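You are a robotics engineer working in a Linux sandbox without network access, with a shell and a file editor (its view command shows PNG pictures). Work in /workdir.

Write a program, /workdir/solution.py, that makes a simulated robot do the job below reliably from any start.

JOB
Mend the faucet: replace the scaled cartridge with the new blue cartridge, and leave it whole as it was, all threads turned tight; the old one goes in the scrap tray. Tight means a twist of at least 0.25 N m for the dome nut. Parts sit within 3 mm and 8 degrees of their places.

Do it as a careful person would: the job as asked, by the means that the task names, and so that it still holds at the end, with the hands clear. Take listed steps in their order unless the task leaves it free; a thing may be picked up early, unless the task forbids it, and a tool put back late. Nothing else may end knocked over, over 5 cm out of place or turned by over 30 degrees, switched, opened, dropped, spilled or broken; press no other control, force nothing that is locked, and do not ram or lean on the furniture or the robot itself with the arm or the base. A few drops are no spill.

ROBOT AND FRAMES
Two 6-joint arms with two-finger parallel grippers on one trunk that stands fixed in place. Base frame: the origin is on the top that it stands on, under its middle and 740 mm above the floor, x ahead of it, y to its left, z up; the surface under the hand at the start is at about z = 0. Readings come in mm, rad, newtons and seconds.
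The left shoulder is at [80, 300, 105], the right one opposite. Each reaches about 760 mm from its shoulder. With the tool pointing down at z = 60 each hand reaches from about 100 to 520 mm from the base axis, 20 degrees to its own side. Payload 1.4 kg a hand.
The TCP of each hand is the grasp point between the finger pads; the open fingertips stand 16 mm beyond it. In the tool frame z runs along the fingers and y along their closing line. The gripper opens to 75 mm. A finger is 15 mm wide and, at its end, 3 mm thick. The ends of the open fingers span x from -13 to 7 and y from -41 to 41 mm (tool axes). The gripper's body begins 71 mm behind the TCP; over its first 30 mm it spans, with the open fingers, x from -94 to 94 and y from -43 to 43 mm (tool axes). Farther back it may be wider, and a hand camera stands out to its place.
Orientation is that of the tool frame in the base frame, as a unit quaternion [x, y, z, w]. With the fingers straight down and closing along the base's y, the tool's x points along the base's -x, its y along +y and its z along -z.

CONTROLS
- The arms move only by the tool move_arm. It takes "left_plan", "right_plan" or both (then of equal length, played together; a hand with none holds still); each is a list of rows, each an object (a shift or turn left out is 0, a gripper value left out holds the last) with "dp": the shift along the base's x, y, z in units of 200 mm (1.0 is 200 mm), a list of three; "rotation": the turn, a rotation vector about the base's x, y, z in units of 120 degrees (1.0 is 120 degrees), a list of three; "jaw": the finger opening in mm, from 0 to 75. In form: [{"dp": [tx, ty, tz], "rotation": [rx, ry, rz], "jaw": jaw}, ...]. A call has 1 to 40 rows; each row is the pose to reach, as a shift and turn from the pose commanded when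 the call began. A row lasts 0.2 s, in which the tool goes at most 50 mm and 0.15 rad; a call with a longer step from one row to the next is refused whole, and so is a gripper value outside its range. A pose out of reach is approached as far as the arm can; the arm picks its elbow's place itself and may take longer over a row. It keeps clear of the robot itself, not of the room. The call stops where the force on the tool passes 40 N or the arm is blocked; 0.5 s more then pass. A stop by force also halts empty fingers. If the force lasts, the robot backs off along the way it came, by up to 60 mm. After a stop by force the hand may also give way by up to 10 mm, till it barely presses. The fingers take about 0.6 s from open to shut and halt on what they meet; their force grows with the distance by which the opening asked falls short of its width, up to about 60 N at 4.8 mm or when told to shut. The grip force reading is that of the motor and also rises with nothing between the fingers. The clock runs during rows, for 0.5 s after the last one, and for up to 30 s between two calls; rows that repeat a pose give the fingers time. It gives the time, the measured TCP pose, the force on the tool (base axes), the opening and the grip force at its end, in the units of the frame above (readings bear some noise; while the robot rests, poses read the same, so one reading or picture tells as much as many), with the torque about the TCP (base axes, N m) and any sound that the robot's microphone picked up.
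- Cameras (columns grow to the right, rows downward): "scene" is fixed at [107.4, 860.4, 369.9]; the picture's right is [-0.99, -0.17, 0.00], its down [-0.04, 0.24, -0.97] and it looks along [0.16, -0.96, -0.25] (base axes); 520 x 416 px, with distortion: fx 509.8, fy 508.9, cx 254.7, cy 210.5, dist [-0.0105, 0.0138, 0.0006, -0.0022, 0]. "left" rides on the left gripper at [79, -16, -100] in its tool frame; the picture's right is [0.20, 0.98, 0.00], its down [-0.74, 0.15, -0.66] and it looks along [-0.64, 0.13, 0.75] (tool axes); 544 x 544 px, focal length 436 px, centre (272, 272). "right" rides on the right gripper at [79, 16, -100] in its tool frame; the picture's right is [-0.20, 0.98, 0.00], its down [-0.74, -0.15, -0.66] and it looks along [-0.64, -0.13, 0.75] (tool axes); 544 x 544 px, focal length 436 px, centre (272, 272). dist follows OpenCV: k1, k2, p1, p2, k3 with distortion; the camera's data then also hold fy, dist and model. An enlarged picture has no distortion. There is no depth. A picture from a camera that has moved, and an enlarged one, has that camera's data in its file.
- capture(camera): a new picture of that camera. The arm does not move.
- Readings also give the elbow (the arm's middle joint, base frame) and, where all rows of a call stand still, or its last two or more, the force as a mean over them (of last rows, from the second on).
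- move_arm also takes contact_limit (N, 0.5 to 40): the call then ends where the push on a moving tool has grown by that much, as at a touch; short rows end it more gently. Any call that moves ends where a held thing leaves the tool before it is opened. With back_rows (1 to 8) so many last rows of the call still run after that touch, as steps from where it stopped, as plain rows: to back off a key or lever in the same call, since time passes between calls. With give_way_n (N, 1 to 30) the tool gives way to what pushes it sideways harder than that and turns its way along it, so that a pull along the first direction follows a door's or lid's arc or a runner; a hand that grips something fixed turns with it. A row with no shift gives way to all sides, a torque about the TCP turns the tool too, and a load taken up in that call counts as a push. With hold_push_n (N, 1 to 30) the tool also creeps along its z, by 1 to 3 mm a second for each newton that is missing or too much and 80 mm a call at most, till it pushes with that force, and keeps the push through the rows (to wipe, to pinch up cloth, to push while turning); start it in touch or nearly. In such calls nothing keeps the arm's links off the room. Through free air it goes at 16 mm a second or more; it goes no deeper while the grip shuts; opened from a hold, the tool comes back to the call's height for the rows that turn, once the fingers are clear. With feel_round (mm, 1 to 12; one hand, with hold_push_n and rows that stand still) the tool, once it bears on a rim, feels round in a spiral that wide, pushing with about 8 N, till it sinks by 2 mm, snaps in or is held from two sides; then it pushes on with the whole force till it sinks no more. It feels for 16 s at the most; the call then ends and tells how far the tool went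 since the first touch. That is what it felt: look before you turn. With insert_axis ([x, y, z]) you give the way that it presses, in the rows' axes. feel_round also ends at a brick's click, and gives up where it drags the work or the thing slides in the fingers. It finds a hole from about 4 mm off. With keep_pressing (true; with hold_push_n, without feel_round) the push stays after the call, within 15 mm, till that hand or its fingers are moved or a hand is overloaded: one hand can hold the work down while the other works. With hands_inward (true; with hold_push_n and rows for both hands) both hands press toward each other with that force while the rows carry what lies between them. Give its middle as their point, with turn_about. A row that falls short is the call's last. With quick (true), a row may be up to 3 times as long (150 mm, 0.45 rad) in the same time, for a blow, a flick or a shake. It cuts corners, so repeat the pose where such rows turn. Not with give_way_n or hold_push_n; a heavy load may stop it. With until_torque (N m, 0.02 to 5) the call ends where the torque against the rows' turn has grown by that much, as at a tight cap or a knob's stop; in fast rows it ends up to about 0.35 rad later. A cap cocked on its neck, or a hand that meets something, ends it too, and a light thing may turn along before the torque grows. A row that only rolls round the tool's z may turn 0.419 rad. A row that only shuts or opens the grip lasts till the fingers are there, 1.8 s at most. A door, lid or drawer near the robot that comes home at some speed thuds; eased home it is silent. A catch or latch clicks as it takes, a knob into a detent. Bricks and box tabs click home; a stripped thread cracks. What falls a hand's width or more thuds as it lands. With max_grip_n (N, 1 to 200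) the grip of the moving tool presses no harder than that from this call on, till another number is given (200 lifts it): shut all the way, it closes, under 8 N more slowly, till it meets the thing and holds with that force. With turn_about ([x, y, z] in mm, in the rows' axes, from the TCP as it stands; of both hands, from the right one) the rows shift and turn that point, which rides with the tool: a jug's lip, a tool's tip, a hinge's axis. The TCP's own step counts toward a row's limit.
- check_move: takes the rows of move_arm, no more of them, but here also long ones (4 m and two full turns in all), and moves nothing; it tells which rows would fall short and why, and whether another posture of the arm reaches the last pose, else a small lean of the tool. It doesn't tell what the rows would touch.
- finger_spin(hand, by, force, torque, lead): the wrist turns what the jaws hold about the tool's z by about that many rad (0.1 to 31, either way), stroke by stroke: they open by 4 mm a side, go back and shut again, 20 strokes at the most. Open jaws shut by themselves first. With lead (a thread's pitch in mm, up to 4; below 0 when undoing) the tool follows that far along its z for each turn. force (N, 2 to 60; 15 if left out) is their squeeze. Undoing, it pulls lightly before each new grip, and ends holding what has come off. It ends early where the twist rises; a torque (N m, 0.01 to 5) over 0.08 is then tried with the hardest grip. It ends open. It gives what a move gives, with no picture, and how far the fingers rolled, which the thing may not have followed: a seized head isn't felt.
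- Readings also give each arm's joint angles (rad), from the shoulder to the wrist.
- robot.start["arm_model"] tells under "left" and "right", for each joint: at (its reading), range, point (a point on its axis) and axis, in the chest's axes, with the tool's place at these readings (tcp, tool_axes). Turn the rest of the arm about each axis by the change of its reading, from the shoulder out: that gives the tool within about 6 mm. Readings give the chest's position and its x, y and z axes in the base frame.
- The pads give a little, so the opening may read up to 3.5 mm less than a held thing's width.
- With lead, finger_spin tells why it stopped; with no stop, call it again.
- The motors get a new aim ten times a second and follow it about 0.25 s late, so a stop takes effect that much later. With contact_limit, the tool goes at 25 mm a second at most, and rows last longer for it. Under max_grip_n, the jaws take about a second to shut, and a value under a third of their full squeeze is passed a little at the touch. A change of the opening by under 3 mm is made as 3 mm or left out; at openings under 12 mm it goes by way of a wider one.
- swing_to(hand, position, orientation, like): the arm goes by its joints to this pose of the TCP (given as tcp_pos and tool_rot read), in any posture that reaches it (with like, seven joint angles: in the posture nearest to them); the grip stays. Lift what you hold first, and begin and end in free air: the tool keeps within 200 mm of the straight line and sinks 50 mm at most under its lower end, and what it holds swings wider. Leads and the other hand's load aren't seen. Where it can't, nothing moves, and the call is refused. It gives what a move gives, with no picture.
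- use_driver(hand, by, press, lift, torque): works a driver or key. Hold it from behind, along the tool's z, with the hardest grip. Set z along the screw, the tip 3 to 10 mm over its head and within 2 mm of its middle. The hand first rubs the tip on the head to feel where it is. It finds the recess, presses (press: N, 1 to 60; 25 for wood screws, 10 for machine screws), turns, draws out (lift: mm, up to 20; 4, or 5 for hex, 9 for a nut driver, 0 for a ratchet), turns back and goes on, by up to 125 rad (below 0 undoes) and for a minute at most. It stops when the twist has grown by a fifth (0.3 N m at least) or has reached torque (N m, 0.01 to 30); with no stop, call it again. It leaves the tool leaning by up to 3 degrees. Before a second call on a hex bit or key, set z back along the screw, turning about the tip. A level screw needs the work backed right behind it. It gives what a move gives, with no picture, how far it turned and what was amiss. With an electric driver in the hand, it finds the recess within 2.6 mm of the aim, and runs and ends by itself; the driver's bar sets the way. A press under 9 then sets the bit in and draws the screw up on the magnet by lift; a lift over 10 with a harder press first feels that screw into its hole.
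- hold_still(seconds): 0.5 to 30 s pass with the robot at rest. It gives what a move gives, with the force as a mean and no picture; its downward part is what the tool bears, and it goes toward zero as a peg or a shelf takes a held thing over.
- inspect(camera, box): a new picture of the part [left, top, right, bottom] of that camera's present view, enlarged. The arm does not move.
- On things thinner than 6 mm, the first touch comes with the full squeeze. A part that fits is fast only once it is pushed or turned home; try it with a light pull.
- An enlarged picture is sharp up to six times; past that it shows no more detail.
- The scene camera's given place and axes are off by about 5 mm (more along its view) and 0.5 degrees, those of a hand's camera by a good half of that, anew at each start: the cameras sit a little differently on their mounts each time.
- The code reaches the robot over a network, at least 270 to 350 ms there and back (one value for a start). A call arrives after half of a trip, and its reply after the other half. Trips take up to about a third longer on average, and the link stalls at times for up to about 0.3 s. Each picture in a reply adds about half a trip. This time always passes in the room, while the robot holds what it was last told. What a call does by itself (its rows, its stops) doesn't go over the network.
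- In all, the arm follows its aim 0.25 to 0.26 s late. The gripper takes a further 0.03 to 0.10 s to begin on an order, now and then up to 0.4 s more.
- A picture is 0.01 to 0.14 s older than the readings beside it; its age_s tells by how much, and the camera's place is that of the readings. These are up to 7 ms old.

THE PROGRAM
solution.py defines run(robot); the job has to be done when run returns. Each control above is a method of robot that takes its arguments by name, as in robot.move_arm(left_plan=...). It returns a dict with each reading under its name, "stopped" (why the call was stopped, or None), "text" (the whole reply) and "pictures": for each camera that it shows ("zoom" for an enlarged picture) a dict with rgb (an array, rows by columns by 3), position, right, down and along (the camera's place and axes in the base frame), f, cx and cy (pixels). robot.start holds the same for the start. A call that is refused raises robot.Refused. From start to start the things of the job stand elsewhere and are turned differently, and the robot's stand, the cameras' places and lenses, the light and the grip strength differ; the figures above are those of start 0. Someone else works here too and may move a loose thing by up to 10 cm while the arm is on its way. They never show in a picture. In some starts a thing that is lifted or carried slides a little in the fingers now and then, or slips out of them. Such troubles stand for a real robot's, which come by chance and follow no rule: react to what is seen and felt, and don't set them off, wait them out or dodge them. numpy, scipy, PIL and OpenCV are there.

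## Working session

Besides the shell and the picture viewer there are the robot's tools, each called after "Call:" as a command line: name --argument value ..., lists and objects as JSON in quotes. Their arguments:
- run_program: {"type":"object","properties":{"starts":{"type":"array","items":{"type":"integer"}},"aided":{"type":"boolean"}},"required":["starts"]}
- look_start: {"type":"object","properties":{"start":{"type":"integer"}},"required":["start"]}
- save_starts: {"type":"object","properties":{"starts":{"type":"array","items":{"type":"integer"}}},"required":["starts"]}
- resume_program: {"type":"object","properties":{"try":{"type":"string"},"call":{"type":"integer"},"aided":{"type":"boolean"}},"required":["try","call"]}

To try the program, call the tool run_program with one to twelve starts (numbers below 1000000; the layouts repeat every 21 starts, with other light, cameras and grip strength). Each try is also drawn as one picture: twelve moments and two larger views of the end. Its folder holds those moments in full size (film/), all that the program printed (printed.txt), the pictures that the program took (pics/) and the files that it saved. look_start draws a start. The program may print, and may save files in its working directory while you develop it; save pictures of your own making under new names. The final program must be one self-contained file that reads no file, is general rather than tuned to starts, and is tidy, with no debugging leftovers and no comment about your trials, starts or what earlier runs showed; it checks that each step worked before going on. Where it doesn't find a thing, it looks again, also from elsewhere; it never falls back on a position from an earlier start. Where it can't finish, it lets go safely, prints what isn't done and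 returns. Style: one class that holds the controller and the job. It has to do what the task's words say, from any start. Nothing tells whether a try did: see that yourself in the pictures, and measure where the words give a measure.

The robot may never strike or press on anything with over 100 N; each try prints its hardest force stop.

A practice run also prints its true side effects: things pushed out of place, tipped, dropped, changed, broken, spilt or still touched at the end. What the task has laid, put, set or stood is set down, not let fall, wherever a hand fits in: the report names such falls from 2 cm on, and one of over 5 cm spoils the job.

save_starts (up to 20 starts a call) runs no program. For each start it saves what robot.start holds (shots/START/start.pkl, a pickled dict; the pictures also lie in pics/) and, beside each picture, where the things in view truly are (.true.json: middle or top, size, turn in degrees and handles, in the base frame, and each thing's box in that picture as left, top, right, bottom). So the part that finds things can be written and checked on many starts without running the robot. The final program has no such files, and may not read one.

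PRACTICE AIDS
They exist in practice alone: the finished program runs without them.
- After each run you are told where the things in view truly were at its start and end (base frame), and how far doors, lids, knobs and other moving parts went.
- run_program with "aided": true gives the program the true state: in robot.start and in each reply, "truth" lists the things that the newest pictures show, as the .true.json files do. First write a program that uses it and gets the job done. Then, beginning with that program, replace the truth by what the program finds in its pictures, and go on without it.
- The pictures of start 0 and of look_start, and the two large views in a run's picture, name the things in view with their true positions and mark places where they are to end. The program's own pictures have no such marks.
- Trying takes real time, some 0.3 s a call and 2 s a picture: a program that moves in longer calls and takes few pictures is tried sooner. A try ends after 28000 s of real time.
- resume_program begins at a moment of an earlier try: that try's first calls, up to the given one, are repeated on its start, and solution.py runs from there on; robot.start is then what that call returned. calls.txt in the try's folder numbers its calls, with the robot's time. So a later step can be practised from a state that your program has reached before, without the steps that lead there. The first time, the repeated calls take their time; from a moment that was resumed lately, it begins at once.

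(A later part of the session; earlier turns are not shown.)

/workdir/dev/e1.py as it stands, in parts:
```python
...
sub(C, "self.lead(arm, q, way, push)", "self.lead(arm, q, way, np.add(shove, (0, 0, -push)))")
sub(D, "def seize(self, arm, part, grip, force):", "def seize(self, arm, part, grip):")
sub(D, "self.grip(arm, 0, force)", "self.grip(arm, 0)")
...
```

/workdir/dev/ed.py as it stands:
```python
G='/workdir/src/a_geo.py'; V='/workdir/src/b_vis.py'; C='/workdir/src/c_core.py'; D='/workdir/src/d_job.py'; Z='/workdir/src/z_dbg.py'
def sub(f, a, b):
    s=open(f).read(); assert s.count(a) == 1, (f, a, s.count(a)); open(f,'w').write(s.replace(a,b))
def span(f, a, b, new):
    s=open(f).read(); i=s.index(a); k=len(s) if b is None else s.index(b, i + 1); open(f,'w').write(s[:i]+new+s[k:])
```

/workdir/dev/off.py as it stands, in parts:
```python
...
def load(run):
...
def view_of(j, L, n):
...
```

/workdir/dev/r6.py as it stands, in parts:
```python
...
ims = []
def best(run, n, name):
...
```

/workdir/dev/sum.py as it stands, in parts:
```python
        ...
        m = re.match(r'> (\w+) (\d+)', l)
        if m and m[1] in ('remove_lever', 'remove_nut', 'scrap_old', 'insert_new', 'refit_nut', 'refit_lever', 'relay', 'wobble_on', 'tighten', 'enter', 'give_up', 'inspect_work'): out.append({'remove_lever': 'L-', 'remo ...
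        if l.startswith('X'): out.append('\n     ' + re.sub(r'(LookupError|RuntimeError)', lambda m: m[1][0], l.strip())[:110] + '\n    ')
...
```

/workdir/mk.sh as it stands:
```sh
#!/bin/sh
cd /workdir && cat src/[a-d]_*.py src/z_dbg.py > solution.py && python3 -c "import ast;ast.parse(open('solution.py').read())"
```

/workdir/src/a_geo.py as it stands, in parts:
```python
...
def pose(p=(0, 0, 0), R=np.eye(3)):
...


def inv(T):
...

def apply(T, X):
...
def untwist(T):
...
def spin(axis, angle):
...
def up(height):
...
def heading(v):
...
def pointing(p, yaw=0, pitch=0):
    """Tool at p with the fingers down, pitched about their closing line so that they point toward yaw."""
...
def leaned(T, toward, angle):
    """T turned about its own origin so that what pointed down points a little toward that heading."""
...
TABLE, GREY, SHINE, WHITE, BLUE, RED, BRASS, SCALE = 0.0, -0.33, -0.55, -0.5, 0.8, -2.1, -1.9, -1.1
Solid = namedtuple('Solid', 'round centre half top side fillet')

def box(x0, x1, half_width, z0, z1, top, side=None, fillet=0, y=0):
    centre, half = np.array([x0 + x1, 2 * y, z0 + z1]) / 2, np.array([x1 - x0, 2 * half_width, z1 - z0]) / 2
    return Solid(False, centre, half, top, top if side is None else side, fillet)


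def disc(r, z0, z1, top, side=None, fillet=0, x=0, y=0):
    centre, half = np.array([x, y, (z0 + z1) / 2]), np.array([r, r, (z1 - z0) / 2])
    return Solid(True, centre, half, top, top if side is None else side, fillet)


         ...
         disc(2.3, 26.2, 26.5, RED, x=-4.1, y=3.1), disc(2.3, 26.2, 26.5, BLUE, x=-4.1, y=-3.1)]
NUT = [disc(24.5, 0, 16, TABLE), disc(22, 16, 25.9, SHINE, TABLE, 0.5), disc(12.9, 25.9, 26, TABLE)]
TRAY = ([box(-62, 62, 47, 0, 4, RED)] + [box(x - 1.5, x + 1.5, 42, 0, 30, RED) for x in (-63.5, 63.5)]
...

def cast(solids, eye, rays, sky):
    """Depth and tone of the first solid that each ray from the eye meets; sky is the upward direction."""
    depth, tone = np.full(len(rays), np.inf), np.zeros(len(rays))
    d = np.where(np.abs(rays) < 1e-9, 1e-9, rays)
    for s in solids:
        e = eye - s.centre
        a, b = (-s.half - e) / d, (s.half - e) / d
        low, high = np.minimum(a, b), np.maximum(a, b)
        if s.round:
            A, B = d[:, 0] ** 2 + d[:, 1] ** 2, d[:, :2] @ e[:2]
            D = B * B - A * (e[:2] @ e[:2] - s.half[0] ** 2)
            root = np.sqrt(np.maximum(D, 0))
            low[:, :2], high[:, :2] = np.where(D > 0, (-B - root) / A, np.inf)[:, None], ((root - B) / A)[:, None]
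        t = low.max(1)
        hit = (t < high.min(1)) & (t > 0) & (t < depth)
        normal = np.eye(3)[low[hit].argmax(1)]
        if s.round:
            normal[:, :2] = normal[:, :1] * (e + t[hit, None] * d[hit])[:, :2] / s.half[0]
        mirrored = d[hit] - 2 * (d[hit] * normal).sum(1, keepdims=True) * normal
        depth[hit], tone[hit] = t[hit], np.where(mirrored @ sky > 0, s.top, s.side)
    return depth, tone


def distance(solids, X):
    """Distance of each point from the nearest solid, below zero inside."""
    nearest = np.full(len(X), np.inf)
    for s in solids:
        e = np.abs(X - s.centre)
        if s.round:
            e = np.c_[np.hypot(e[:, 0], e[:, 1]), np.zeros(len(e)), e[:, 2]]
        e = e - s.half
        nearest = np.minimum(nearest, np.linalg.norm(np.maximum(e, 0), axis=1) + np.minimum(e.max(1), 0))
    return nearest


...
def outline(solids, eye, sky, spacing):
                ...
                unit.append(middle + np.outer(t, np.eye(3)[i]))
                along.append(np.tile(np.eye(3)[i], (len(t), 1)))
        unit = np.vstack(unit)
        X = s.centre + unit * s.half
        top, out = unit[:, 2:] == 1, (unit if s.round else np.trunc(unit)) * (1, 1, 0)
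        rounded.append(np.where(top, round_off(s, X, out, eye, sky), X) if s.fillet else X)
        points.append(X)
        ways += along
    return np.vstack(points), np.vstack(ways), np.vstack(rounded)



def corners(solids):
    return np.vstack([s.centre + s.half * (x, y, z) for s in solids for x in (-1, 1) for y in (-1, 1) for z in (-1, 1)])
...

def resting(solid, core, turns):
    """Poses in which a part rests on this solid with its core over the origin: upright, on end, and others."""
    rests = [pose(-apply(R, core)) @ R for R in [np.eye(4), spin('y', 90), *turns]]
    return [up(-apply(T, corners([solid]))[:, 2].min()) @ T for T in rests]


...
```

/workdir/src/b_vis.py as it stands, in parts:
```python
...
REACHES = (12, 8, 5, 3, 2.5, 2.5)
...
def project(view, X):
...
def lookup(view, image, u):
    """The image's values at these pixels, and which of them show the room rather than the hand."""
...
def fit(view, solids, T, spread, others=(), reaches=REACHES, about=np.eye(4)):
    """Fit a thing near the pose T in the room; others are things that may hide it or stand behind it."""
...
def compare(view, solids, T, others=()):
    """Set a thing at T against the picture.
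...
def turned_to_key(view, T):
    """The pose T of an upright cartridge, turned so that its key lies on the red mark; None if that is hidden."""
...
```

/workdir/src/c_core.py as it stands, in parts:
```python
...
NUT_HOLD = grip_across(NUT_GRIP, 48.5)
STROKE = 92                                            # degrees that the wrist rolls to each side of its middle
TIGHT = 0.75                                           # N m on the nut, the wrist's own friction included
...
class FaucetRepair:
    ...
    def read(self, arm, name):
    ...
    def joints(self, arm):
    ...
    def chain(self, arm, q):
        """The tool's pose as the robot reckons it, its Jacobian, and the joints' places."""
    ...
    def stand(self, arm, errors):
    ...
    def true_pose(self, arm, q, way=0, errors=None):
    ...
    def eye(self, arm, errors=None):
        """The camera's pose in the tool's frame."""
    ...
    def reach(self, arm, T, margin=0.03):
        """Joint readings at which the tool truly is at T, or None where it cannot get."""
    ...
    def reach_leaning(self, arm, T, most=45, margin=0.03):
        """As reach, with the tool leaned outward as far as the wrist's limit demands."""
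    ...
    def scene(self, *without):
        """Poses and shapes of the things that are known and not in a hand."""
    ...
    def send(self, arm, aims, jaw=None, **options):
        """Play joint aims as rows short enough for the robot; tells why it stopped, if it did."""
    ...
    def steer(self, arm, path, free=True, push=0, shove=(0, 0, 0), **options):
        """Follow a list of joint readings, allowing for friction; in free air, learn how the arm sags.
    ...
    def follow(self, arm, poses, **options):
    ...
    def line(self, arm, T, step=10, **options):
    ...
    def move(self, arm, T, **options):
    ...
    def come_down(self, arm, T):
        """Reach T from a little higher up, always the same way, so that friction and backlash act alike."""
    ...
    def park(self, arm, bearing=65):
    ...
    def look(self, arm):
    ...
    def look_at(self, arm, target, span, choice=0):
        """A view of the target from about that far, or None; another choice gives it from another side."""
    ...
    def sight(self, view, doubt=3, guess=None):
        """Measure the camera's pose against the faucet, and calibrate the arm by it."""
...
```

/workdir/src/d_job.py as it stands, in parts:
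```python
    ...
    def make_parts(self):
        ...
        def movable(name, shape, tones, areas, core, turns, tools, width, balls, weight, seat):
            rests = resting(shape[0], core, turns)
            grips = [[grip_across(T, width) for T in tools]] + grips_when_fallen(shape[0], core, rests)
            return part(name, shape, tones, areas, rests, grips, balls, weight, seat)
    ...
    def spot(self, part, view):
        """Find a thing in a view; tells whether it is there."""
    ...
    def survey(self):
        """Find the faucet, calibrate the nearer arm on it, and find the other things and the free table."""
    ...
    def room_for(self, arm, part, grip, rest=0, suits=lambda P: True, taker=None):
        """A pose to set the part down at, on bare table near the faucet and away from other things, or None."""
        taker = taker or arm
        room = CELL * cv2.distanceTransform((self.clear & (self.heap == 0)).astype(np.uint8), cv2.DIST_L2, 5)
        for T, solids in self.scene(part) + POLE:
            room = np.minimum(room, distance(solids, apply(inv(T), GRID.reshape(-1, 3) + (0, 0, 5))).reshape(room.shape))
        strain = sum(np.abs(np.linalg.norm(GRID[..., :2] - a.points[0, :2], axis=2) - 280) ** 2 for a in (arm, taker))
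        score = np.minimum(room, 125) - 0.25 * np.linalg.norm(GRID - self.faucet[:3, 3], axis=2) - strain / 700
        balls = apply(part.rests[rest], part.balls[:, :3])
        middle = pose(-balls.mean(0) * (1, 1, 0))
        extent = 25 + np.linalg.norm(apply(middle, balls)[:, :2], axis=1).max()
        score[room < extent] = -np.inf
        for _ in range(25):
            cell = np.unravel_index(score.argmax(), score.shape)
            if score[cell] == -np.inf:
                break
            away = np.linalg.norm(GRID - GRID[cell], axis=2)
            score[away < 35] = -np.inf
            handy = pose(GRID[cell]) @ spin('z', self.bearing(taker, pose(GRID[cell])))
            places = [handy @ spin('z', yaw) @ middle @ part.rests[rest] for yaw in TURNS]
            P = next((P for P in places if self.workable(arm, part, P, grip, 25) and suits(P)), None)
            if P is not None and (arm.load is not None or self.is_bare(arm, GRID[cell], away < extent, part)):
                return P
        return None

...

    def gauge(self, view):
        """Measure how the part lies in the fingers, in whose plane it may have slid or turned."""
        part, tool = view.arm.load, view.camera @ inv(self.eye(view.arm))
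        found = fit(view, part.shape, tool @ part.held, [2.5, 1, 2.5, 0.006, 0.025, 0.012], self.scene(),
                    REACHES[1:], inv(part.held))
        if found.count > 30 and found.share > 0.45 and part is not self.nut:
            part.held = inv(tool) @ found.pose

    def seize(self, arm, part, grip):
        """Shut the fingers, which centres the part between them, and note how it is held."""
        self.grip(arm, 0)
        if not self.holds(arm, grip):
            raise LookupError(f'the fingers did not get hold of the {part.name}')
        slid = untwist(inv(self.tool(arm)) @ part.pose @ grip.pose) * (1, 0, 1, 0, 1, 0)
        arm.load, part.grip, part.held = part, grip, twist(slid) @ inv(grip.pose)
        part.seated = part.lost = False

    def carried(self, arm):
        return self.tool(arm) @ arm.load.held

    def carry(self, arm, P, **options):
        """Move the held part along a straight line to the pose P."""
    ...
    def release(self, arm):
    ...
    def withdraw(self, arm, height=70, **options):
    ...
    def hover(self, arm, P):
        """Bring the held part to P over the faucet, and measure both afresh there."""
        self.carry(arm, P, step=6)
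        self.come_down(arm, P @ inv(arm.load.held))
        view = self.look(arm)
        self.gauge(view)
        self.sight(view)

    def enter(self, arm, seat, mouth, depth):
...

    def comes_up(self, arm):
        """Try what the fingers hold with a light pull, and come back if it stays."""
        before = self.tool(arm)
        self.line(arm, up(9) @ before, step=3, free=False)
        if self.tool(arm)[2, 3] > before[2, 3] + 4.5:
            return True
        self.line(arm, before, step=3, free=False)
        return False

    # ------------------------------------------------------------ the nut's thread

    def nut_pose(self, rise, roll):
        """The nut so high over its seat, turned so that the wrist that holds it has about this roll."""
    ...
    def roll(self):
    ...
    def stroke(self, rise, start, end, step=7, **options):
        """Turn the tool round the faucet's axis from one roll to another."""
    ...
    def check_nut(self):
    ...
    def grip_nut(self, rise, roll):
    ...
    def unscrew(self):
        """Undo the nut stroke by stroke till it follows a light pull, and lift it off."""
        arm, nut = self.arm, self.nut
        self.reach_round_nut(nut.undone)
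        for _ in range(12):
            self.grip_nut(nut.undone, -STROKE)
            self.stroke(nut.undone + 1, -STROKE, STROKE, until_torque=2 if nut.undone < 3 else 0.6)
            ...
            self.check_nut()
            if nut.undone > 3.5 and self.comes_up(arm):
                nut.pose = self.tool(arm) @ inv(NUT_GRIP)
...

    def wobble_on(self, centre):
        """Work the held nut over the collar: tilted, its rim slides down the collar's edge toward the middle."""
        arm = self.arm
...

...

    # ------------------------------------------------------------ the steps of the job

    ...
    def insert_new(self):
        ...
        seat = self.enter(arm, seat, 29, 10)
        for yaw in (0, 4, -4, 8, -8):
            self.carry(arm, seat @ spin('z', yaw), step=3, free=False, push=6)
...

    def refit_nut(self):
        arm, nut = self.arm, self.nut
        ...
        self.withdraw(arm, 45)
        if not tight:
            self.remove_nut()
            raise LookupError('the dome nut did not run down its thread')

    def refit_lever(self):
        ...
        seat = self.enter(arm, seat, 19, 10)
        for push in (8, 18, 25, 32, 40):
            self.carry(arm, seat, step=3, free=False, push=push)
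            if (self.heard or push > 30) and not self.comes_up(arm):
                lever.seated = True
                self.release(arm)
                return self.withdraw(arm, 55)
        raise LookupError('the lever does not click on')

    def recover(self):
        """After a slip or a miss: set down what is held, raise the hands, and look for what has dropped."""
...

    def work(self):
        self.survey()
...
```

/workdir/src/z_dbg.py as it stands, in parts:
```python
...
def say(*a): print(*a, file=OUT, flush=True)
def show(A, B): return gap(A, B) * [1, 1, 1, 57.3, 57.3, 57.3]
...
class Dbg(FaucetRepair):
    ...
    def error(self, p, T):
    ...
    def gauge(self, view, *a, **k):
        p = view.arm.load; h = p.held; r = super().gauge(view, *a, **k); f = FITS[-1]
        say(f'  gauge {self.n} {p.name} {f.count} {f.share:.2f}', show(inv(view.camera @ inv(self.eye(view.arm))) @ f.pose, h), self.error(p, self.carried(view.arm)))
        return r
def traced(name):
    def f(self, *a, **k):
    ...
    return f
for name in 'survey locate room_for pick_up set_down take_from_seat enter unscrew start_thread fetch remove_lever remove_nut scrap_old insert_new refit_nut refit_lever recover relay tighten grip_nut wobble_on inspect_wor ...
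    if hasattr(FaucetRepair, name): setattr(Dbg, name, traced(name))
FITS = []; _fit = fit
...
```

```bash
cd /workdir && sed -E 's/ w [0-9.]+ g [0-9.]+//; s/lag5.*//; s/tz [-0-9.]+//; s/\{.*\}//; s/yaw [-0-9]+ //g' runs/030_start2/dbg.txt | cut -c1-120 | head -64; grep RESULT runs/030_start2/dbg.txt | tr '\n' ';'
```

```text
TRIAL 1 0 0
    go 243 r load [ -2.5  -2.5 104.1] tilt 8.4 F [1.2 1.3 8.2]  | true [ -3.  -4. 106.] tilt 9  
    go 244 r load [ -0.8   1.5 100.6] tilt 8.0 F [-0.7  0.1  4.4]  | true [ -1.  -1. 102.] tilt 8  
    go 245 r load [-1.3 -0.1 98. ] tilt 0.1 F [-5.  -6.4 -2. ]  | true [  0.   0. 100.] tilt 0  
    go 246 r load [-1.8 -0.7 98. ] tilt 0.0 F [-0.8  1.   1.1]  | true [  0.   0. 100.] tilt 0  
RESULT 1 0 0 98.0
    go 247 r load [ -1.   -0.6 117.2] tilt 0.3 F [-0.4  0.1 -2.5]  | true [  1.   0. 118.] tilt 0  
TRIAL 1 3 0
    go 250 r load [ -3.3  -2.3 103.2] tilt 8.8 F [1.  1.  5.4]  | true [ -3.  -3. 105.] tilt 9  
    go 251 r load [ -0.8   1.3 100.7] tilt 8.2 F [0.5 0.1 2.9]  | true [ -1.  -1. 102.] tilt 8  
    go 252 r load [-1.8  0.6 97.8] tilt 0.4 F [-4.3 -5.7 -2.6]  | true [  0.   0. 100.] tilt 0  
    go 253 r load [-2.4  0.2 98. ] tilt 0.4 F [0.  0.7 1.5]  | true [  0.   0. 100.] tilt 0  
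RESULT 1 3 0 98.0
    go 254 r load [  0.   -1.  116.4] tilt 0.4 F [ 0.3 -1.3 -1.9]  | true [  1.   0. 118.] tilt 1  
TRIAL 1 -3 0
    go 257 r load [  0.1  -3.9 105.7] tilt 8.9 F [0.7 1.6 9.2]  | true [ -1.  -5. 108.] tilt 9  
    go 258 r load [ 0.2  0.7 99.7] tilt 8.1 F [-1.6  0.2  3.3]  | true [ -1.  -1. 102.] tilt 8  
    go 259 r load [-0.5  0.  97.8] tilt 1.2 F [-4.  -4.9 -1.4]  | true [  0.   0. 100.] tilt 0  
    go 260 r load [-1.3 -0.6 98. ] tilt 1.0 F [-1.3  0.4  2. ]  | true [  0.   0. 100.] tilt 0  
RESULT 1 -3 0 98.0
    go 261 r load [ -0.1  -0.9 117.4] tilt 0.1 F [-1.4 -1.3 -2.4]  | true [  2.   0. 119.] tilt 1  
TRIAL 1 0 2
    go 264 r load [ -2.5  -2.9 104.4] tilt 9.0 F [0.2 1.1 6.1]  | true [ -3.  -4. 106.] tilt 8  
    go 265 r load [ -0.7   1.6 100. ] tilt 8.5 F [-0.6  0.   3.6]  | true [ -1.  -1. 102.] tilt 8  
    go 266 r load [-1.4  0.5 97.7] tilt 0.7 F [-4.1 -5.3 -1.6]  | true [  0.   0. 100.] tilt 0  
    go 267 r load [-1.9 -0.4 97.6] tilt 0.5 F [-2.   0.2  1.6]  | true [  0.   0. 100.] tilt 0  
RESULT 1 0 2 97.6
    go 268 r load [ -0.8  -1.1 117.3] tilt 0.2 F [-1.3 -0.2 -1.8]  | true [  1.   0. 119.] tilt 1  
TRIAL 1 0 -2
    go 271 r load [ -3.2  -2.6 103.2] tilt 7.9 F [0.4 2.3 7.9]  | true [ -3.  -4. 106.] tilt 8  
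    go 272 r load [-0.8  1.5 99.7] tilt 7.6 F [-0.8 -0.2  2.4]  | true [ -1.   0. 102.] tilt 7  
    go 273 r load [-2.   0.6 97.9] tilt 0.7 F [-5.5 -5.7 -2.5]  | true [  0.   0. 100.] tilt 0  
    go 274 r load [-1.8 -0.1 98.4] tilt 0.5 F [-3.9 -1.6  0.4]  | true [  0.   0. 100.] tilt 0  
RESULT 1 0 -2 98.4
    go 275 r load [  0.3  -0.1 116.6] tilt 0.4 F [-1.2  0.1 -1.9]  | true [  2.   0. 118.] tilt 1  
TRIAL 1 2 -2
    go 278 r load [ -3.2  -2.3 103. ] tilt 8.3 F [0.7 2.3 6.2]  | true [ -3.  -3. 105.] tilt 8  
    go 279 r load [ -0.7   1.2 100.2] tilt 7.6 F [-0.9  0.   3.5]  | true [ -1.   0. 102.] tilt 8  
    go 280 r load [-1.5  0.5 97.5] tilt 0.2 F [-5.4 -7.  -2.2]  | true [  0.   0. 100.] tilt 0  
    go 281 r load [-1.7 -0.2 97.6] tilt 0.3 F [-1.6 -0.5  0.2]  | true [  0.   0. 100.] tilt 0  
RESULT 1 2 -2 97.6
    go 282 r load [  0.3  -1.  114.3] tilt 0.6 F [ 0.1  0.2 -1.7]  | true [  1.   1. 117.] tilt 0  
TRIAL 1 -2 2
    go 285 r load [ -1.1  -3.5 103.1] tilt 9.2 F [0.3 2.3 6.1]  | true [ -3.  -4. 106.] tilt 10  
    go 286 r load [-0.4  0.7 99.6] tilt 8.6 F [0.5 0.  2.2]  | true [ -1.  -1. 102.] tilt 9  
    go 287 r load [-0.6 -0.3 97.4] tilt 0.9 F [-4.5 -4.4 -3. ]  | true [  0.   0. 100.] tilt 0  
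    go 288 r load [-1.  -1.  97.9] tilt 0.8 F [-1.3  1.1  1.1]  | true [  0.   0. 100.] tilt 0  
RESULT 1 -2 2 97.9
    go 289 r load [ -0.1  -0.7 119.7] tilt 0.3 F [-1.  -2.4 -1.8]  | true [  2.   0. 121.] tilt 0  
TRIAL -1 0 0
    go 292 r load [  4.7   9.8 119.2] tilt 0.3 F [ 1.1  3.3 16.2]  | true [  6.  12. 124.] tilt 1  
    go 293 r load [  1.2   7.9 119.7] tilt 1.9 F [-2.8  2.3 14.2]  | true [  3.  12. 123.] tilt 2  
    go 294 r load [ -3.   -6.3 103.6] tilt 0.9 F [1.2 2.8 9.5]  | true [ -3.  -3. 108.] tilt 2  
    go 295 r load [ -2.8  -4.1 103.5] tilt 0.4 F [-2.1 -1.   3.6]  | true [ -2.  -3. 107.] tilt 1  
RESULT -1 0 0 103.5
    go 296 r load [ -1.   -2.  118.2] tilt 0.4 F [-1.4 -1.  -2.2]  | true [ -1.   0. 121.] tilt 1  
TRIAL -1 3 0
    go 299 r load [  5.5   3.9 116. ] tilt 1.8 F [ 2.4  2.9 14.8]  | true [  8.   6. 121.] tilt 2  
    go 300 r load [  3.5   2.4 117.1] tilt 2.9 F [-1.4  1.1 13.1]  | true [  5.   6. 121.] tilt 3  
   ! 301 ['stopped in row 6 (right hand): the force on the tool passed its limit at 40 N (the readings are from after th
    go 301 r load [ -4.   -6.4 105.2] tilt 5.0 F [-0.8  0.1  2.1]  | true [ -2.  -3. 109.] tilt 4  
    go 302 r load [ -1.3  -4.6 102.9] tilt 1.4 F [0.2 0.1 7.8]  | true [ -1.  -3. 108.] tilt 1  
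RESULT -1 3 0 102.9
    go 303 r load [ -3.8  -0.9 114.5] tilt 0.9 F [-1.4 -0.5 -1.8]  | true [ -3.   1. 118.] tilt 1  
RESULT 1 0 0 98.0;RESULT 1 3 0 98.0;RESULT 1 -3 0 98.0;RESULT 1 0 2 97.6;RESULT 1 0 -2 98.4;RESULT 1 2 -2 97.6;RESULT 1 -2 2 97.9;RESULT -1 0 0 103.5;RESULT -1 3 0 102.9;RESULT -1 -3 0 102.2;RESULT -1 0 2 96.3;RESULT -1 0 -2 103.3;RESULT -1 2 -2 102.9;RESULT -1 -2 2 103.4;
```

```bash
cd /workdir/dev && cat > e2.py <<'E'
from ed import *
# tube model
sub(G, "'round centre half top side fillet')", "'round centre half top side fillet bore')")
sub(G, "return Solid(False, centre, half, top, top if side is None else side, fillet)", "return Solid(False, centre, half, top, top if side is None else side, fillet, 0)")
sub(G, "def disc(r, z0, z1, top, side=None, fillet=0, x=0, y=0):", "def disc(r, z0, z1, top, side=None, fillet=0, x=0, y=0, bore=0):")
sub(G, "return Solid(True, centre, half, top, top if side is None else side, fillet)", "return Solid(True, centre, half, top, top if side is None else side, fillet, bore)")
sub(G, "NUT = [disc(24.5, 0, 16, TABLE), disc(22, 16, 25.9, SHINE, TABLE, 0.5), disc(12.9, 25.9, 26, TABLE)]",
 """NUT = [disc(24.5, 0, 15, SHINE, TABLE, bore=21.5), disc(24.5, 15, 16, TABLE, bore=21.5),
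       disc(22, 16, 24.1, SHINE, TABLE, bore=21.5), disc(22, 24.1, 25.9, SHINE, TABLE, 0.5), disc(12.9, 24, 26, TABLE)]""")
span(G, "def cast(", "def distance(", '''def cast(solids, eye, rays, sky):
    """Depth and tone of the first solid that each ray from the eye meets; sky is the upward direction."""
    depth, tone = np.full(len(rays), np.inf), np.zeros(len(rays))
    d = np.where(np.abs(rays) < 1e-9, 1e-9, rays)
    for s in solids:
        e = eye - s.centre
        a, b = (-s.half - e) / d, (s.half - e) / d
        low, high = np.minimum(a, b), np.maximum(a, b)
        inside = np.zeros(len(d), bool)
        if s.round:
            A = d[:, :1] ** 2 + d[:, 1:2] ** 2
            nearest = -(d[:, :2] @ e[:2])[:, None] / A
            chords = nearest ** 2 - (e[:2] @ e[:2] - np.square([s.half[0], s.bore])) / A
            outer, inner = np.sqrt(np.maximum(chords, 0)).T[..., None]
            low[:, :2], high[:, :2] = nearest - outer, nearest + outer
            inside = np.abs(low[:, 2] - nearest[:, 0]) < inner[:, 0]
            low[inside, :2] = (nearest + inner)[inside]
        t = low.max(1)
        hit = (t < high.min(1)) & (t > 0) & (t < depth)
        normal = np.eye(3)[low[hit].argmax(1)]
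        if s.round:
            normal[:, :2] = normal[:, :1] * (e + t[hit, None] * d[hit])[:, :2] / s.half[0]
        mirrored = d[hit] - 2 * (d[hit] * normal).sum(1, keepdims=True) * normal
        depth[hit], tone[hit] = t[hit], np.where(inside[hit], SHINE, np.where(mirrored @ sky > 0, s.top, s.side))
    return depth, tone


''')
sub(G, '''def resting(solid, core, turns):
    """Poses in which a part rests on this solid with its core over the origin: upright, on end, and others."""''', '''def resting(shape, core, turns):
    """Poses in which a part rests with its core over the origin: upright, on end, and after other turns."""''')
sub(G, "corners([solid]))[:, 2].min())", "corners(shape))[:, 2].min())")
sub(D, "rests = resting(shape[0], core, turns)", "rests = resting(shape, core, turns)")
sub(G, "np.vstack(rounded)\n\n\n\n", "np.vstack(rounded)\n\n\n")

span(D, "    def gauge(", "    def seize(", '''    def gauge(self, view):
        """Measure how the part lies in the fingers, in whose plane it may have slid or turned; tells if it could."""
        part, tool, others = view.arm.load, view.camera @ inv(self.eye(view.arm)), self.scene()
        if part is self.nut:
            return True

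        def attempt(held):
            return fit(view, part.shape, tool @ held, [2.5, 1, 2.5, 0.006, 0.025, 0.012], others, REACHES[1:], inv(held))
        found = attempt(part.held)
        if found.share < 0.7:
            slides = [pose((x, 0, z)) @ spin('y', angle) @ part.held
                      for x in (-5, 0, 5) for z in (-3, 3, 9) for angle in range(-36, 37, 9)]
            slides.sort(key=lambda held: -compare(view, part.shape, tool @ held, others).gain)
            found = max([found, *map(attempt, slides[:5])], key=lambda f: f.count * f.share * (1.3 if f is found else 1))
        if found.count < 30 or found.share < 0.4:
            return False
        part.held = inv(tool) @ found.pose
        return True

''')
sub(D, """        self.gauge(view)
        self.sight(view)
""", """        if not self.gauge(view) or np.linalg.norm(untwist(arm.load.held @ arm.load.grip.pose)[3:]) > 0.2:
            raise LookupError(f'the {arm.load.name} has shifted in the fingers')
        self.sight(view)
""")
span(D, "    def comes_up(", "    # ------------------------------------------------------------ the nut's", '''    def comes_up(self, arm, T):
        """Try what the fingers hold at T with a light pull, and come back if it stays."""
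        self.line(arm, up(9) @ T, step=3, free=False)
        if self.tool(arm)[2, 3] > T[2, 3] + 4.5:
            return True
        self.line(arm, T, step=3, free=False)
        return False

    def is_home(self, part):
        """Look whether a part that was just fitted sits as low as it should, and faces the right way."""
        arm = self.arm
        for choice in range(-1, 3):
            view = self.look(arm) if choice < 0 else self.look_at(arm, apply(self.faucet, (-10, 0, 115)), 220, choice)
            if view is None or not self.sight(view):
                continue
            seat = self.faucet @ up(part.seat)
            found = max((fit(view, part.shape, up(rise) @ seat, [0.7, 0.7, 4, 0.01, 0.01, 0.15], self.scene(part),
                             REACHES[1:]) for rise in (0, 4, 8)), key=lambda f: f.count * f.share)
            T = turned_to_key(view, found.pose) if part is self.new else found.pose
            if found.count > 30 and found.share > 0.4 and T is not None:
                return T[2, 3] < part.seat + 3 and (part is self.nut or abs(heading((inv(seat) @ T)[:3, 0])) < 10)
        return False

''')
sub(D, "if nut.undone > 3.5 and self.comes_up(arm):", "if nut.undone > 3.5 and self.comes_up(arm, self.tool(arm)):")
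span(D, "    def wobble_on(", "    # ------------------------------------------------------------ the steps", '''    def hook_on(self, x):
        """Work the held nut over the collar: lower its near side past the edge, draw that in, and level it."""
        arm, seat = self.arm, self.nut_pose(0, STROKE) @ pose((x, 0, 0))
        bearing = self.bearing(arm, seat)
        outward, grip = spin('z', bearing)[:3, 0], inv(self.nut.held)

        def cocked(rise, shift, lean, roll):
            return leaned(pose(outward * shift) @ up(rise) @ seat @ spin('z', roll), bearing, lean) @ grip
        self.come_down(arm, cocked(18, -2.5, 9, -25))
        for start, end, shove in (((16, -3, 9, -25), (11, -3, 9, -25), -2), ((11, -2, 9, -25), (10, 1, 9, -12), 6),
                                  ((10, 1, 9, -12), (6, 1, 0, 0), 6)):
            self.follow(arm, [cocked(*stage) for stage in np.linspace(start, end, 6)], free=False, push=6,
                        shove=shove * outward)
        self.follow(arm, [cocked(4, 0, 0, 0)] * 2, free=False, push=3)
        return self.carried(arm)[2, 3] < self.nut.seat + 7

    def start_thread(self):
        """Set the held nut on its thread and give it half a turn under a light push."""
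        arm, nut = self.arm, self.nut
        nut.held = nut.held @ spin('z', heading(inv(nut.held)[:3, 1]) - 90)
        nut.grip = nut.grip._replace(pose=inv(nut.held))
        self.move(arm, self.nut_pose(72, STROKE) @ inv(nut.held))
        self.hover(arm, self.nut_pose(60, STROKE))
        self.carry(arm, self.nut_pose(32, STROKE), step=6)
        self.hover(arm, self.nut_pose(20, STROKE))
        if not any(self.hook_on(x) for x in (0, 2.5, -2.5)):
            raise LookupError('the dome nut does not go over the collar')
        self.stroke(4, STROKE, -STROKE, step=5, push=4, until_torque=0.5)
        nut.seated, nut.undone = True, 3.75
        self.release(arm)

    def pull_tight(self):
        """Roll the wrist on a little at a time till the twist is enough; tells whether it got so far."""
        arm = self.arm
        for _ in range(12):
            self.send(arm, [arm.aim - np.radians(2.5) * arm.axes[5, 2] * np.eye(6)[5]])
            if abs(self.read(arm, 'ft_torque')[2]) > TIGHT:
                self.steer(arm, [self.joints(arm)], free=False)
                return True
        return False

    def tighten(self):
        """Run the nut down and pull it tight; one that jams early is cocked, and is not forced."""
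        arm, nut = self.arm, self.nut
        for _ in range(11):
            self.stroke(nut.undone + 2, self.roll(), STROKE, step=12)
            self.grip_nut(nut.undone + 0.5, STROKE)
            nut.undone = max(nut.undone - 0.75, 0)
            stopped = self.stroke(nut.undone, STROKE, -STROKE, step=5, push=3, until_torque=0.45)
            if stopped and (nut.undone > 1.6 or self.pull_tight()):
                return nut.undone < 1.6
            self.check_nut()
            self.grip(arm, NUT_HOLD.opening)
        return False

''')
span(D, "        for yaw in (0, 4, -4, 8, -8):", "    def refit_nut(", '''        for yaw in (0, 4, -4, 8, -8, 0):
            self.carry(arm, seat @ spin('z', yaw), step=3, free=False, push=6)
            if self.carried(arm)[2, 3] < new.seat + 1.5:
                break
        self.carry(arm, seat, free=False, push=14)
        self.let_sit(new)

''')
sub(D, "        if not tight:\n", "        if not (tight and self.is_home(nut)):\n")
span(D, "        for push in (8, 18, 25, 32, 40):", "    def recover(", '''        for push in (8, 18, 25, 32, 40):
            self.carry(arm, seat, step=3, free=False, push=push)
            if (self.heard or push == 40) and not self.comes_up(arm, seat @ inv(lever.held)):
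                return self.let_sit(lever)
        raise LookupError('the lever does not click on')

''')
sub(D, "    # ------------------------------------------------------------ the nut's", '''    def let_sit(self, part):
        """Let go of a part in its seat, and make sure that it is home."""
        part.seated = True
        self.release(self.arm)
        self.withdraw(self.arm, 55)
        if not self.is_home(part):
            part.seated, part.lost = False, True
            raise LookupError(f'the {part.name} does not sit right')

    # ------------------------------------------------------------ the nut's''')
span(D, "    def work(self):", None, '''    def persist(self, step):
        """Do a step; after a slip or a miss, put things in order and try it again."""
        trouble = None
        for _ in range(8):
            try:
                if trouble is not None:
                    self.recover()
                return step()
            except LookupError as error:
                trouble = error
        raise RuntimeError(trouble)

    def work(self):
        self.survey()
        for step in (self.remove_lever, self.remove_nut, self.scrap_old, self.insert_new, self.refit_nut, self.refit_lever):
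            self.persist(step)
        self.park(self.arm)
''')
sub(D, "score = np.minimum(room, 125) - 0.25 *", "score = np.minimum(room, 150) - 0.2 *")
sub(Z, "grip_nut wobble_on", "grip_nut hook_on")
sub(Z, """        p = view.arm.load; h = p.held; r = super().gauge(view, *a, **k); f = FITS[-1]
        say(f'  gauge {self.n} {p.name} {f.count} {f.share:.2f}', show(inv(view.camera @ inv(self.eye(view.arm))) @ f.pose, h), self.error(p, self.carried(view.arm)))
        return r
""", """        p = view.arm.load; h = p.held; n = len(FITS); r = super().gauge(view, *a, **k)
        say(f'  gauge {self.n} {p.name} {r}', [(f.count, round(float(f.share), 2)) for f in FITS[n:n + 3]], show(p.held, h), self.error(p, self.carried(view.arm)))
        return r
    def is_home(self, p):
        r = super().is_home(p); f = max(FITS[-3:], key=lambda f: f.count * f.share)
        say(f'  home {self.n} {p.name} {r} {f.count} {f.share:.2f}', show(f.pose, self.faucet @ up(p.seat)), self.error(p, self.faucet @ up(p.seat)))
        return r
""")
E
python3 e2.py; sed -i "s/'wobble_on'/'hook_on'/g; s/'hook_on': 'w'/'hook_on': 'h'/" sum.py; ../mk.sh
cat > r9.py <<'E'
from r6 import *
for n in (195, 207, 211, 219, 222, 232, 256, 281): best('029_start1', n, 'nut')
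cv2.imwrite('/tmp/a.png', np.vstack([np.hstack(ims[:4]), np.hstack(ims[4:])]))
j, L = load('029_start0')
for n in (164, 166, 168):
    v = view_of(j, L, n); j.new.lost = False; print(n, j.spot(j.new, v), heading(j.new.pose[:3, 0]), v.rec['truth']['blue cartridge']['yaw'] + 90)
j, L = load('029_start2')
for n in (425, 431, 435, 489):
    v = view_of(j, L, n); h = j.lever.held; j.lever.grip = j.lever.grips[0][0]; print(n, j.gauge(v), show(j.lever.held, h))
E
time python3 r9.py
```

```text
029_start1 195 [(1, 21, 0.36, 0.08, 283, 303), (1, 5, 0.07, 0.07, 204, 284), (1, 0, 0.0, 0.07, 282, 282), (1, 18, 0.26, 0.07, 302, 280), (1, 19, 0.53, 0.07, 281, 277)]
029_start1 207 [(0, 0, 0.0, 0.7, -36, 31), (0, 0, 0.0, 0.69, -39, 31), (0, 0, 0.0, 0.7, -36, 31), (0, 0, 0.0, 0.69, -39, 31), (0, 0, 0.0, 0.65, -42, 29)]
029_start1 211 [(1, 0, 0.0, 0.2, 231, 231), (1, 0, 0.0, 0.21, 228, 228), (1, 0, 0.0, 0.19, 221, 221), (1, 0, 0.0, 0.22, 216, 216), (1, 0, 0.0, 0.21, 214, 214)]
029_start1 219 [(1, 0, 0.0, 0.29, 0, 458), (1, 0, 0.0, 0.07, 313, 449), (1, 0, 0.0, 0.24, 7, 374), (1, 0, 0.0, 0.05, 373, 373), (1, 0, 0.0, 0.19, 12, 372)]
029_start1 222 [(1, 0, 0.0, 0.22, 3, 3), (1, 0, 0.0, 0.18, 2, 2), (1, 0, 0.0, 0.24, 1, 1), (0, 0, 0.0, 0.26, 0, 0), (1, 0, 0.0, 0.33, 0, 0)]
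029_start1 232 [(0, 16, 0.1, 0.35, -224, -246), (0, 14, 0.09, 0.35, -164, -246), (0, 16, 0.1, 0.35, -224, -246), (0, 14, 0.09, 0.35, -164, -246), (0, 15, 0.09, 0.37, -265, -253)]
029_start1 256 [(1, 17, 0.63, 0.09, 406, 518), (1, 17, 0.68, 0.06, 489, 514), (1, 0, 0.0, 0.34, 0, 491), (1, 0, 0.0, 0.29, 6, 490), (1, 0, 0.0, 0.09, 379, 484)]
029_start1 281 [(1, 0, 0.0, 0.15, 1077, 1550), (1, 6, 0.21, 0.13, 1232, 1544), (1, 0, 0.0, 0.12, 1505, 1505), (1, 8, 0.23, 0.11, 1294, 1491), (1, 11, 0.31, 0.12, 1451, 1480)]
164 True 0.5636532809702217 1.0
166 True -0.19171360205257337 1.0
168 True 1.2064962350026298 1.0
425 True [ 0.7  0.2 -1.1  0.  -0.1  0.3]
431 True [ -7.7   0.9  -4.5  -0.3 -33.1  -1.2]
435 True [ -7.4   1.   -5.   -0.3 -33.3  -1.1]
489 False [0. 0. 0. 0. 0. 0.]
real	0m20.508s
user	0m20.373s
sys	0m0.222s
```

View /tmp/a.png

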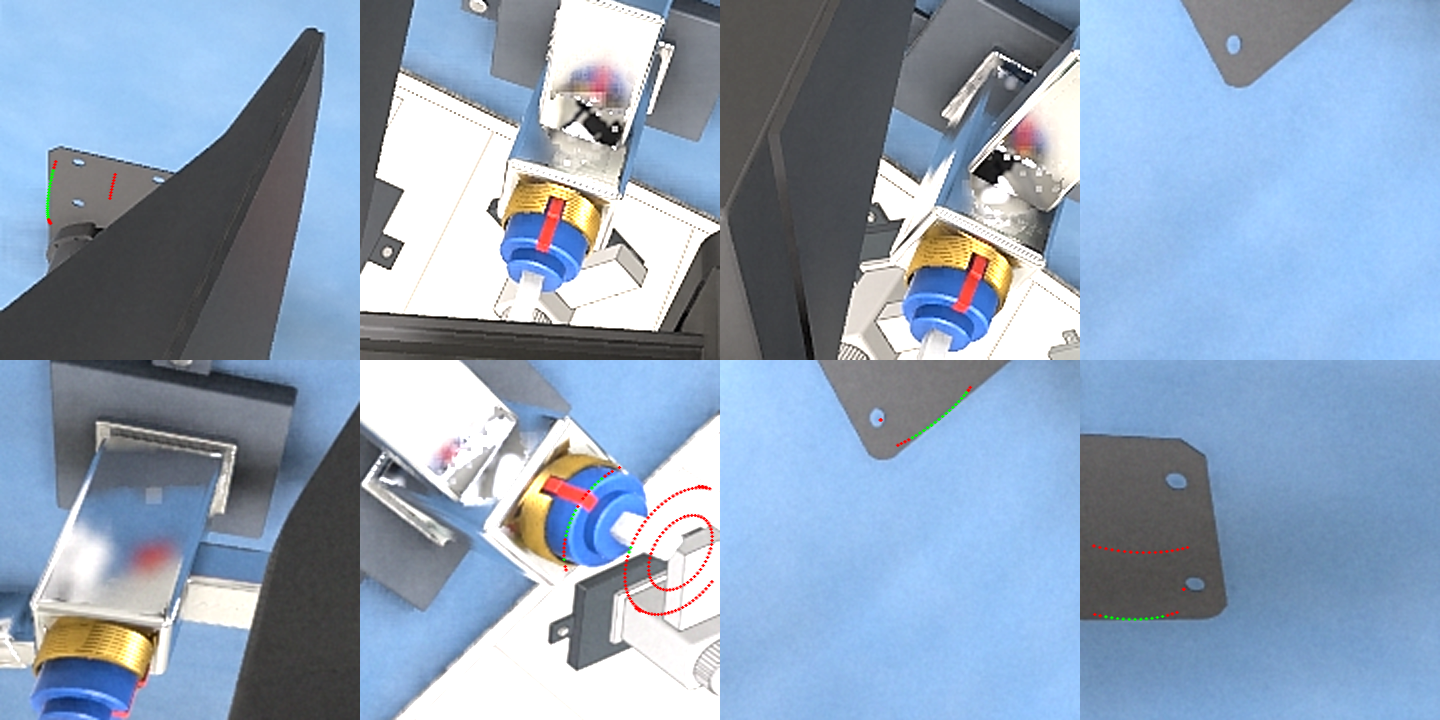

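```bash
cd /workdir/dev && cat > r10.py <<'E'
from off import *
j, L = load('029_start1')
ims = []
print([a.points[0] for a in j.arms], j.faucet[:3, 3])
for n in (219, 232, 281):
    v = view_of(j, L, n)
    G_ = np.stack(np.meshgrid(np.arange(250, -150, -2.), np.arange(450, -450, -2.), [0], indexing='ij'), -1)[:, :, 0]
    X = apply(inv(v.camera), G_); u = project(v, X)
    rgb, ok = lookup(v, v.rgb, u); im = np.ascontiguousarray((rgb * ok[..., None])[..., ::-1]).astype(np.uint8)
    for x in range(-100, 250, 100): cv2.line(im, (0, (250 - x) // 2), (450, (250 - x) // 2), (0, 255, 255), 1)
    for y in range(-400, 450, 100): cv2.line(im, ((450 - y) // 2, 0), ((450 - y) // 2, 200), (0, 255, 255), 1)
    ims.append(cv2.resize(im, None, fx=2, fy=2))
cv2.imwrite('/tmp/a.png', np.vstack(ims))
E
python3 r10.py
```

```text
[array([ 59.9, 300. ,  64.3]), array([  59.9, -300. ,   64.3])] [283.7 146.9   0. ]
```

View /tmp/a.png

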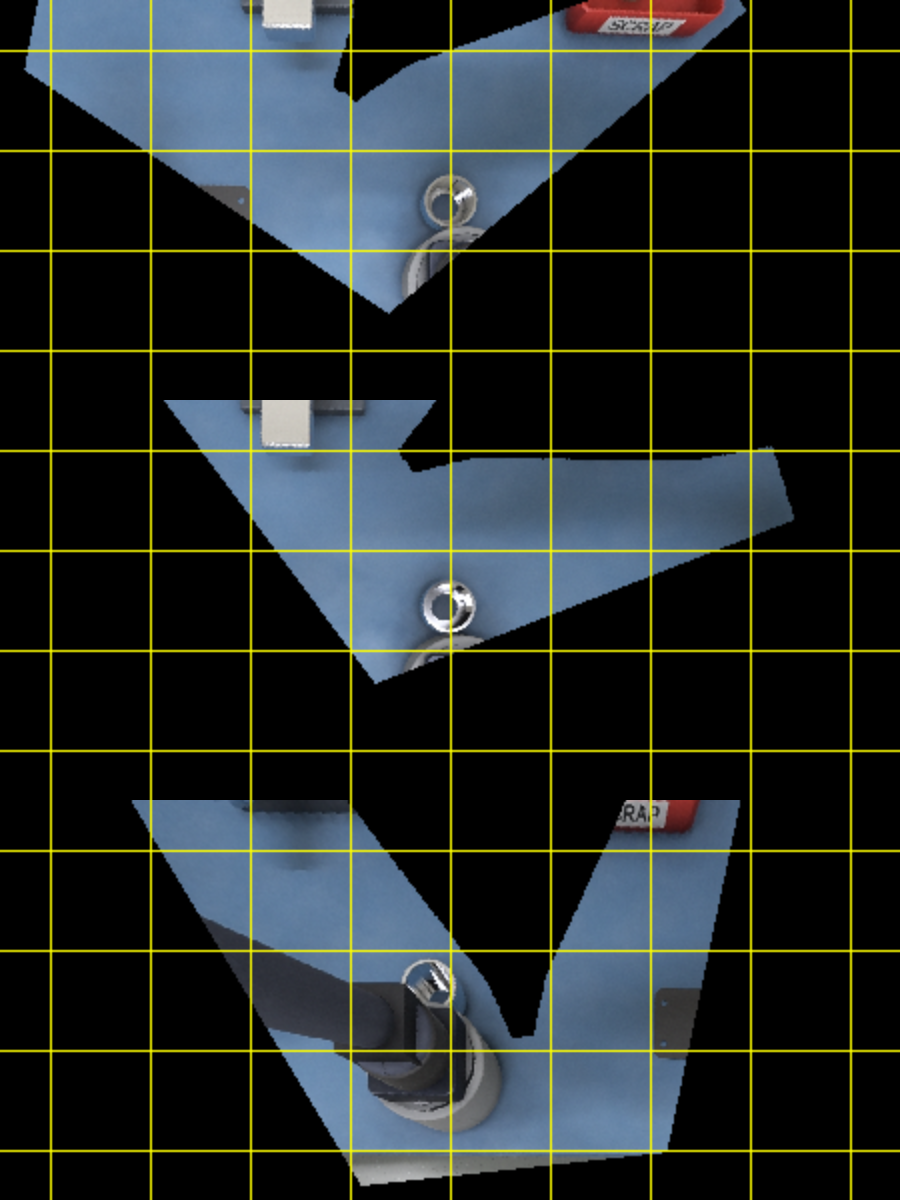

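```bash
cd /workdir/dev && cat > r11.py <<'E'
from off import *
for run in ('028_start0', '028_start1', '028_start2', '028_start4', '029_start0', '029_start1', '029_start2', '029_start4'):
    j, L = load(run)
    t = next(v['truth']['dome nut']['centre'] for v in L['views'] if 'dome nut' in v['truth'])
    print(run, 'faucet err', j.faucet[:2, 3] - t[:2], round(heading(j.faucet[:3, 0]), 1), [(a.hand, len(a.sights), a.errors[6:9], np.degrees(a.errors[9:12]), apply(inv(j.stand(a, a.errors)), j.faucet[:3, 3])[:2] - t[:2]) for a in j.arms if len(a.sights) > 3])
E
python3 r11.py
```

```text
028_start0 faucet err [-12.5  -1.2] 0.2 [('left', 12, array([ 3.1, -0.4, -4.5]), array([ 0.4, -0.3,  0. ]), array([-16. ,  -1.3]))]
028_start1 faucet err [-31.2  -3.2] -0.9 [('left', 7, array([ 0.8,  0.3, -2.2]), array([ 0.3, -0. ,  0. ]), array([-32.1,  -3.8]))]
028_start2 faucet err [8.1 7.5] 1.5 [('right', 11, array([ 8. , -4. , -2.8]), array([-0.1, -0.1,  0.2]), array([ 0.8, 11. ]))]
028_start4 faucet err [-6.3 -0.5] -0.3 [('right', 12, array([ 4.7,  0.1, -3.4]), array([-0.4, -0.3,  0.1]), array([-11.1,  -0.4]))]
029_start0 faucet err [-12.5  -1.4] 0.2 [('left', 24, array([ 3. , -0.6, -3.9]), array([ 0.8, -0.4,  0. ]), array([-16.1,  -1.8]))]
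029_start1 faucet err [-31.3  -3.1] -0.9 [('left', 14, array([-0. ,  1. , -4.8]), array([0.5, 0. , 0. ]), array([-31.3,  -4.7])), ('right', 5, array([-38. ,  -3.4,   0.5]), array([-0.1, -0.2, -0. ]), array([6.3, 0.5]))]
029_start2 faucet err [9.5 9. ] 1.5 [('right', 25, array([ 8.8, -3.4,  0.9]), array([-0.3, -0.1,  0.2]), array([ 1.3, 12.1]))]
029_start4 faucet err [-6.5 -0.6] -0.3 [('right', 20, array([ 2.8,  2.2, -3. ]), array([-0.2, -0.1,  0. ]), array([-9.4, -2.6]))]
```

```bash
cd /workdir/dev && cat > r11.py <<'E'
from off import *
for run in ('028_start0', '028_start1', '028_start2', '028_start4', '029_start0', '029_start1', '029_start2', '029_start4'):
    j, L = load(run)
    t = next(v['truth']['dome nut']['centre'] for v in L['views'] if 'dome nut' in v['truth'])
    out = []
    for a in j.arms:
        if len(a.sights) > 3:
            qs = [a.zero, j.reach(a, pointing((300, a.side * 100, 60), 0, 10)), j.reach_leaning(a, pointing(j.faucet[:3, 3] + (0, 0, 120), 0, 10))]
            out.append((a.hand, [(j.true_pose(a, q) - j.chain(a, q)[0])[:3, 3] for q in qs if q is not None], np.degrees(a.errors[:6])))
    print(run, 'faucet err', j.faucet[:2, 3] - t[:2], out)
E
python3 r11.py | sed 's/array//g'
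```

```text
028_start0 faucet err [-12.5  -1.2] [('left', [([-15.3,  -1.9,   1. ]), ([-12. ,  10. ,  -5.9]), ([-12.3,   9.4,  -5.9])], ([-0. ,  0.2, -0.2,  4.5, -0.3,  0.8]))]
028_start1 faucet err [-31.2  -3.2] [('left', [([-32.2,  -4.1,   0.6]), ([-29.4,  18.5, -11.3]), ([-29.9,  14.5, -11. ])], ([-0. ,  0.3,  1.1,  7. , -1.4,  1. ]))]
028_start2 faucet err [8.1 7.5] [('right', [([11.5, 10.8, -0.1]), ([ 6.4, 10.8,  0.1]), ([ 3.4, 10.3, -0.1])], ([ 1.6,  0.5, -1.3,  0.3,  0.3,  6.8]))]
028_start4 faucet err [-6.3 -0.5] [('right', [([-7.5, -0.7,  2.7]), ([-3.6, -8.1, -2.2]), ([-4.4, -7.8, -2.1])], ([ 0.5, -0.3, -0.1,  2.9,  1.6,  0.6]))]
029_start0 faucet err [-12.5  -1.4] [('left', [([-15.6,  -1.4,   2.5]), ([-11.8,  10.7,  -5.8]), ([-12.2,   9.8,  -5.8])], ([-0.4, -0. ,  0.1,  4.4, -0.7,  0.6]))]
029_start1 faucet err [-31.3  -3.1] [('left', [([-31.3,  -2.2,   0.5]), ([-27.4,  18.8, -11.4]), ([-28.6,  15.1, -10.8])], ([-0.3,  0.4,  0.1,  7.5, -1.5,  0.6])), ('right', [([-38.3,  -2.7,   0.4]), ([-37.6,  -2.9,  -0.1]), ([-35.8,  -2.4,   0.2])], ([-0.3, -0.1,  0.4, -0.3, -0.1,  3. ]))]
029_start2 faucet err [9.5 9. ] [('right', [([13.3, 10.7, -0.1]), ([ 7.7, 10.7, -0.1]), ([ 5.4, 11. , -0.6])], ([ 1.4,  0.6, -0.7, -0.5,  0.2,  6.8]))]
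029_start4 faucet err [-6.5 -0.6] [('right', [([-9.1, -1.7,  1.5]), ([-4. , -8.3, -2.4]), ([-4.5, -8.1, -2.4])], ([ 0.1, -0.3,  0.1,  2.8,  1.7,  0.2]))]
```

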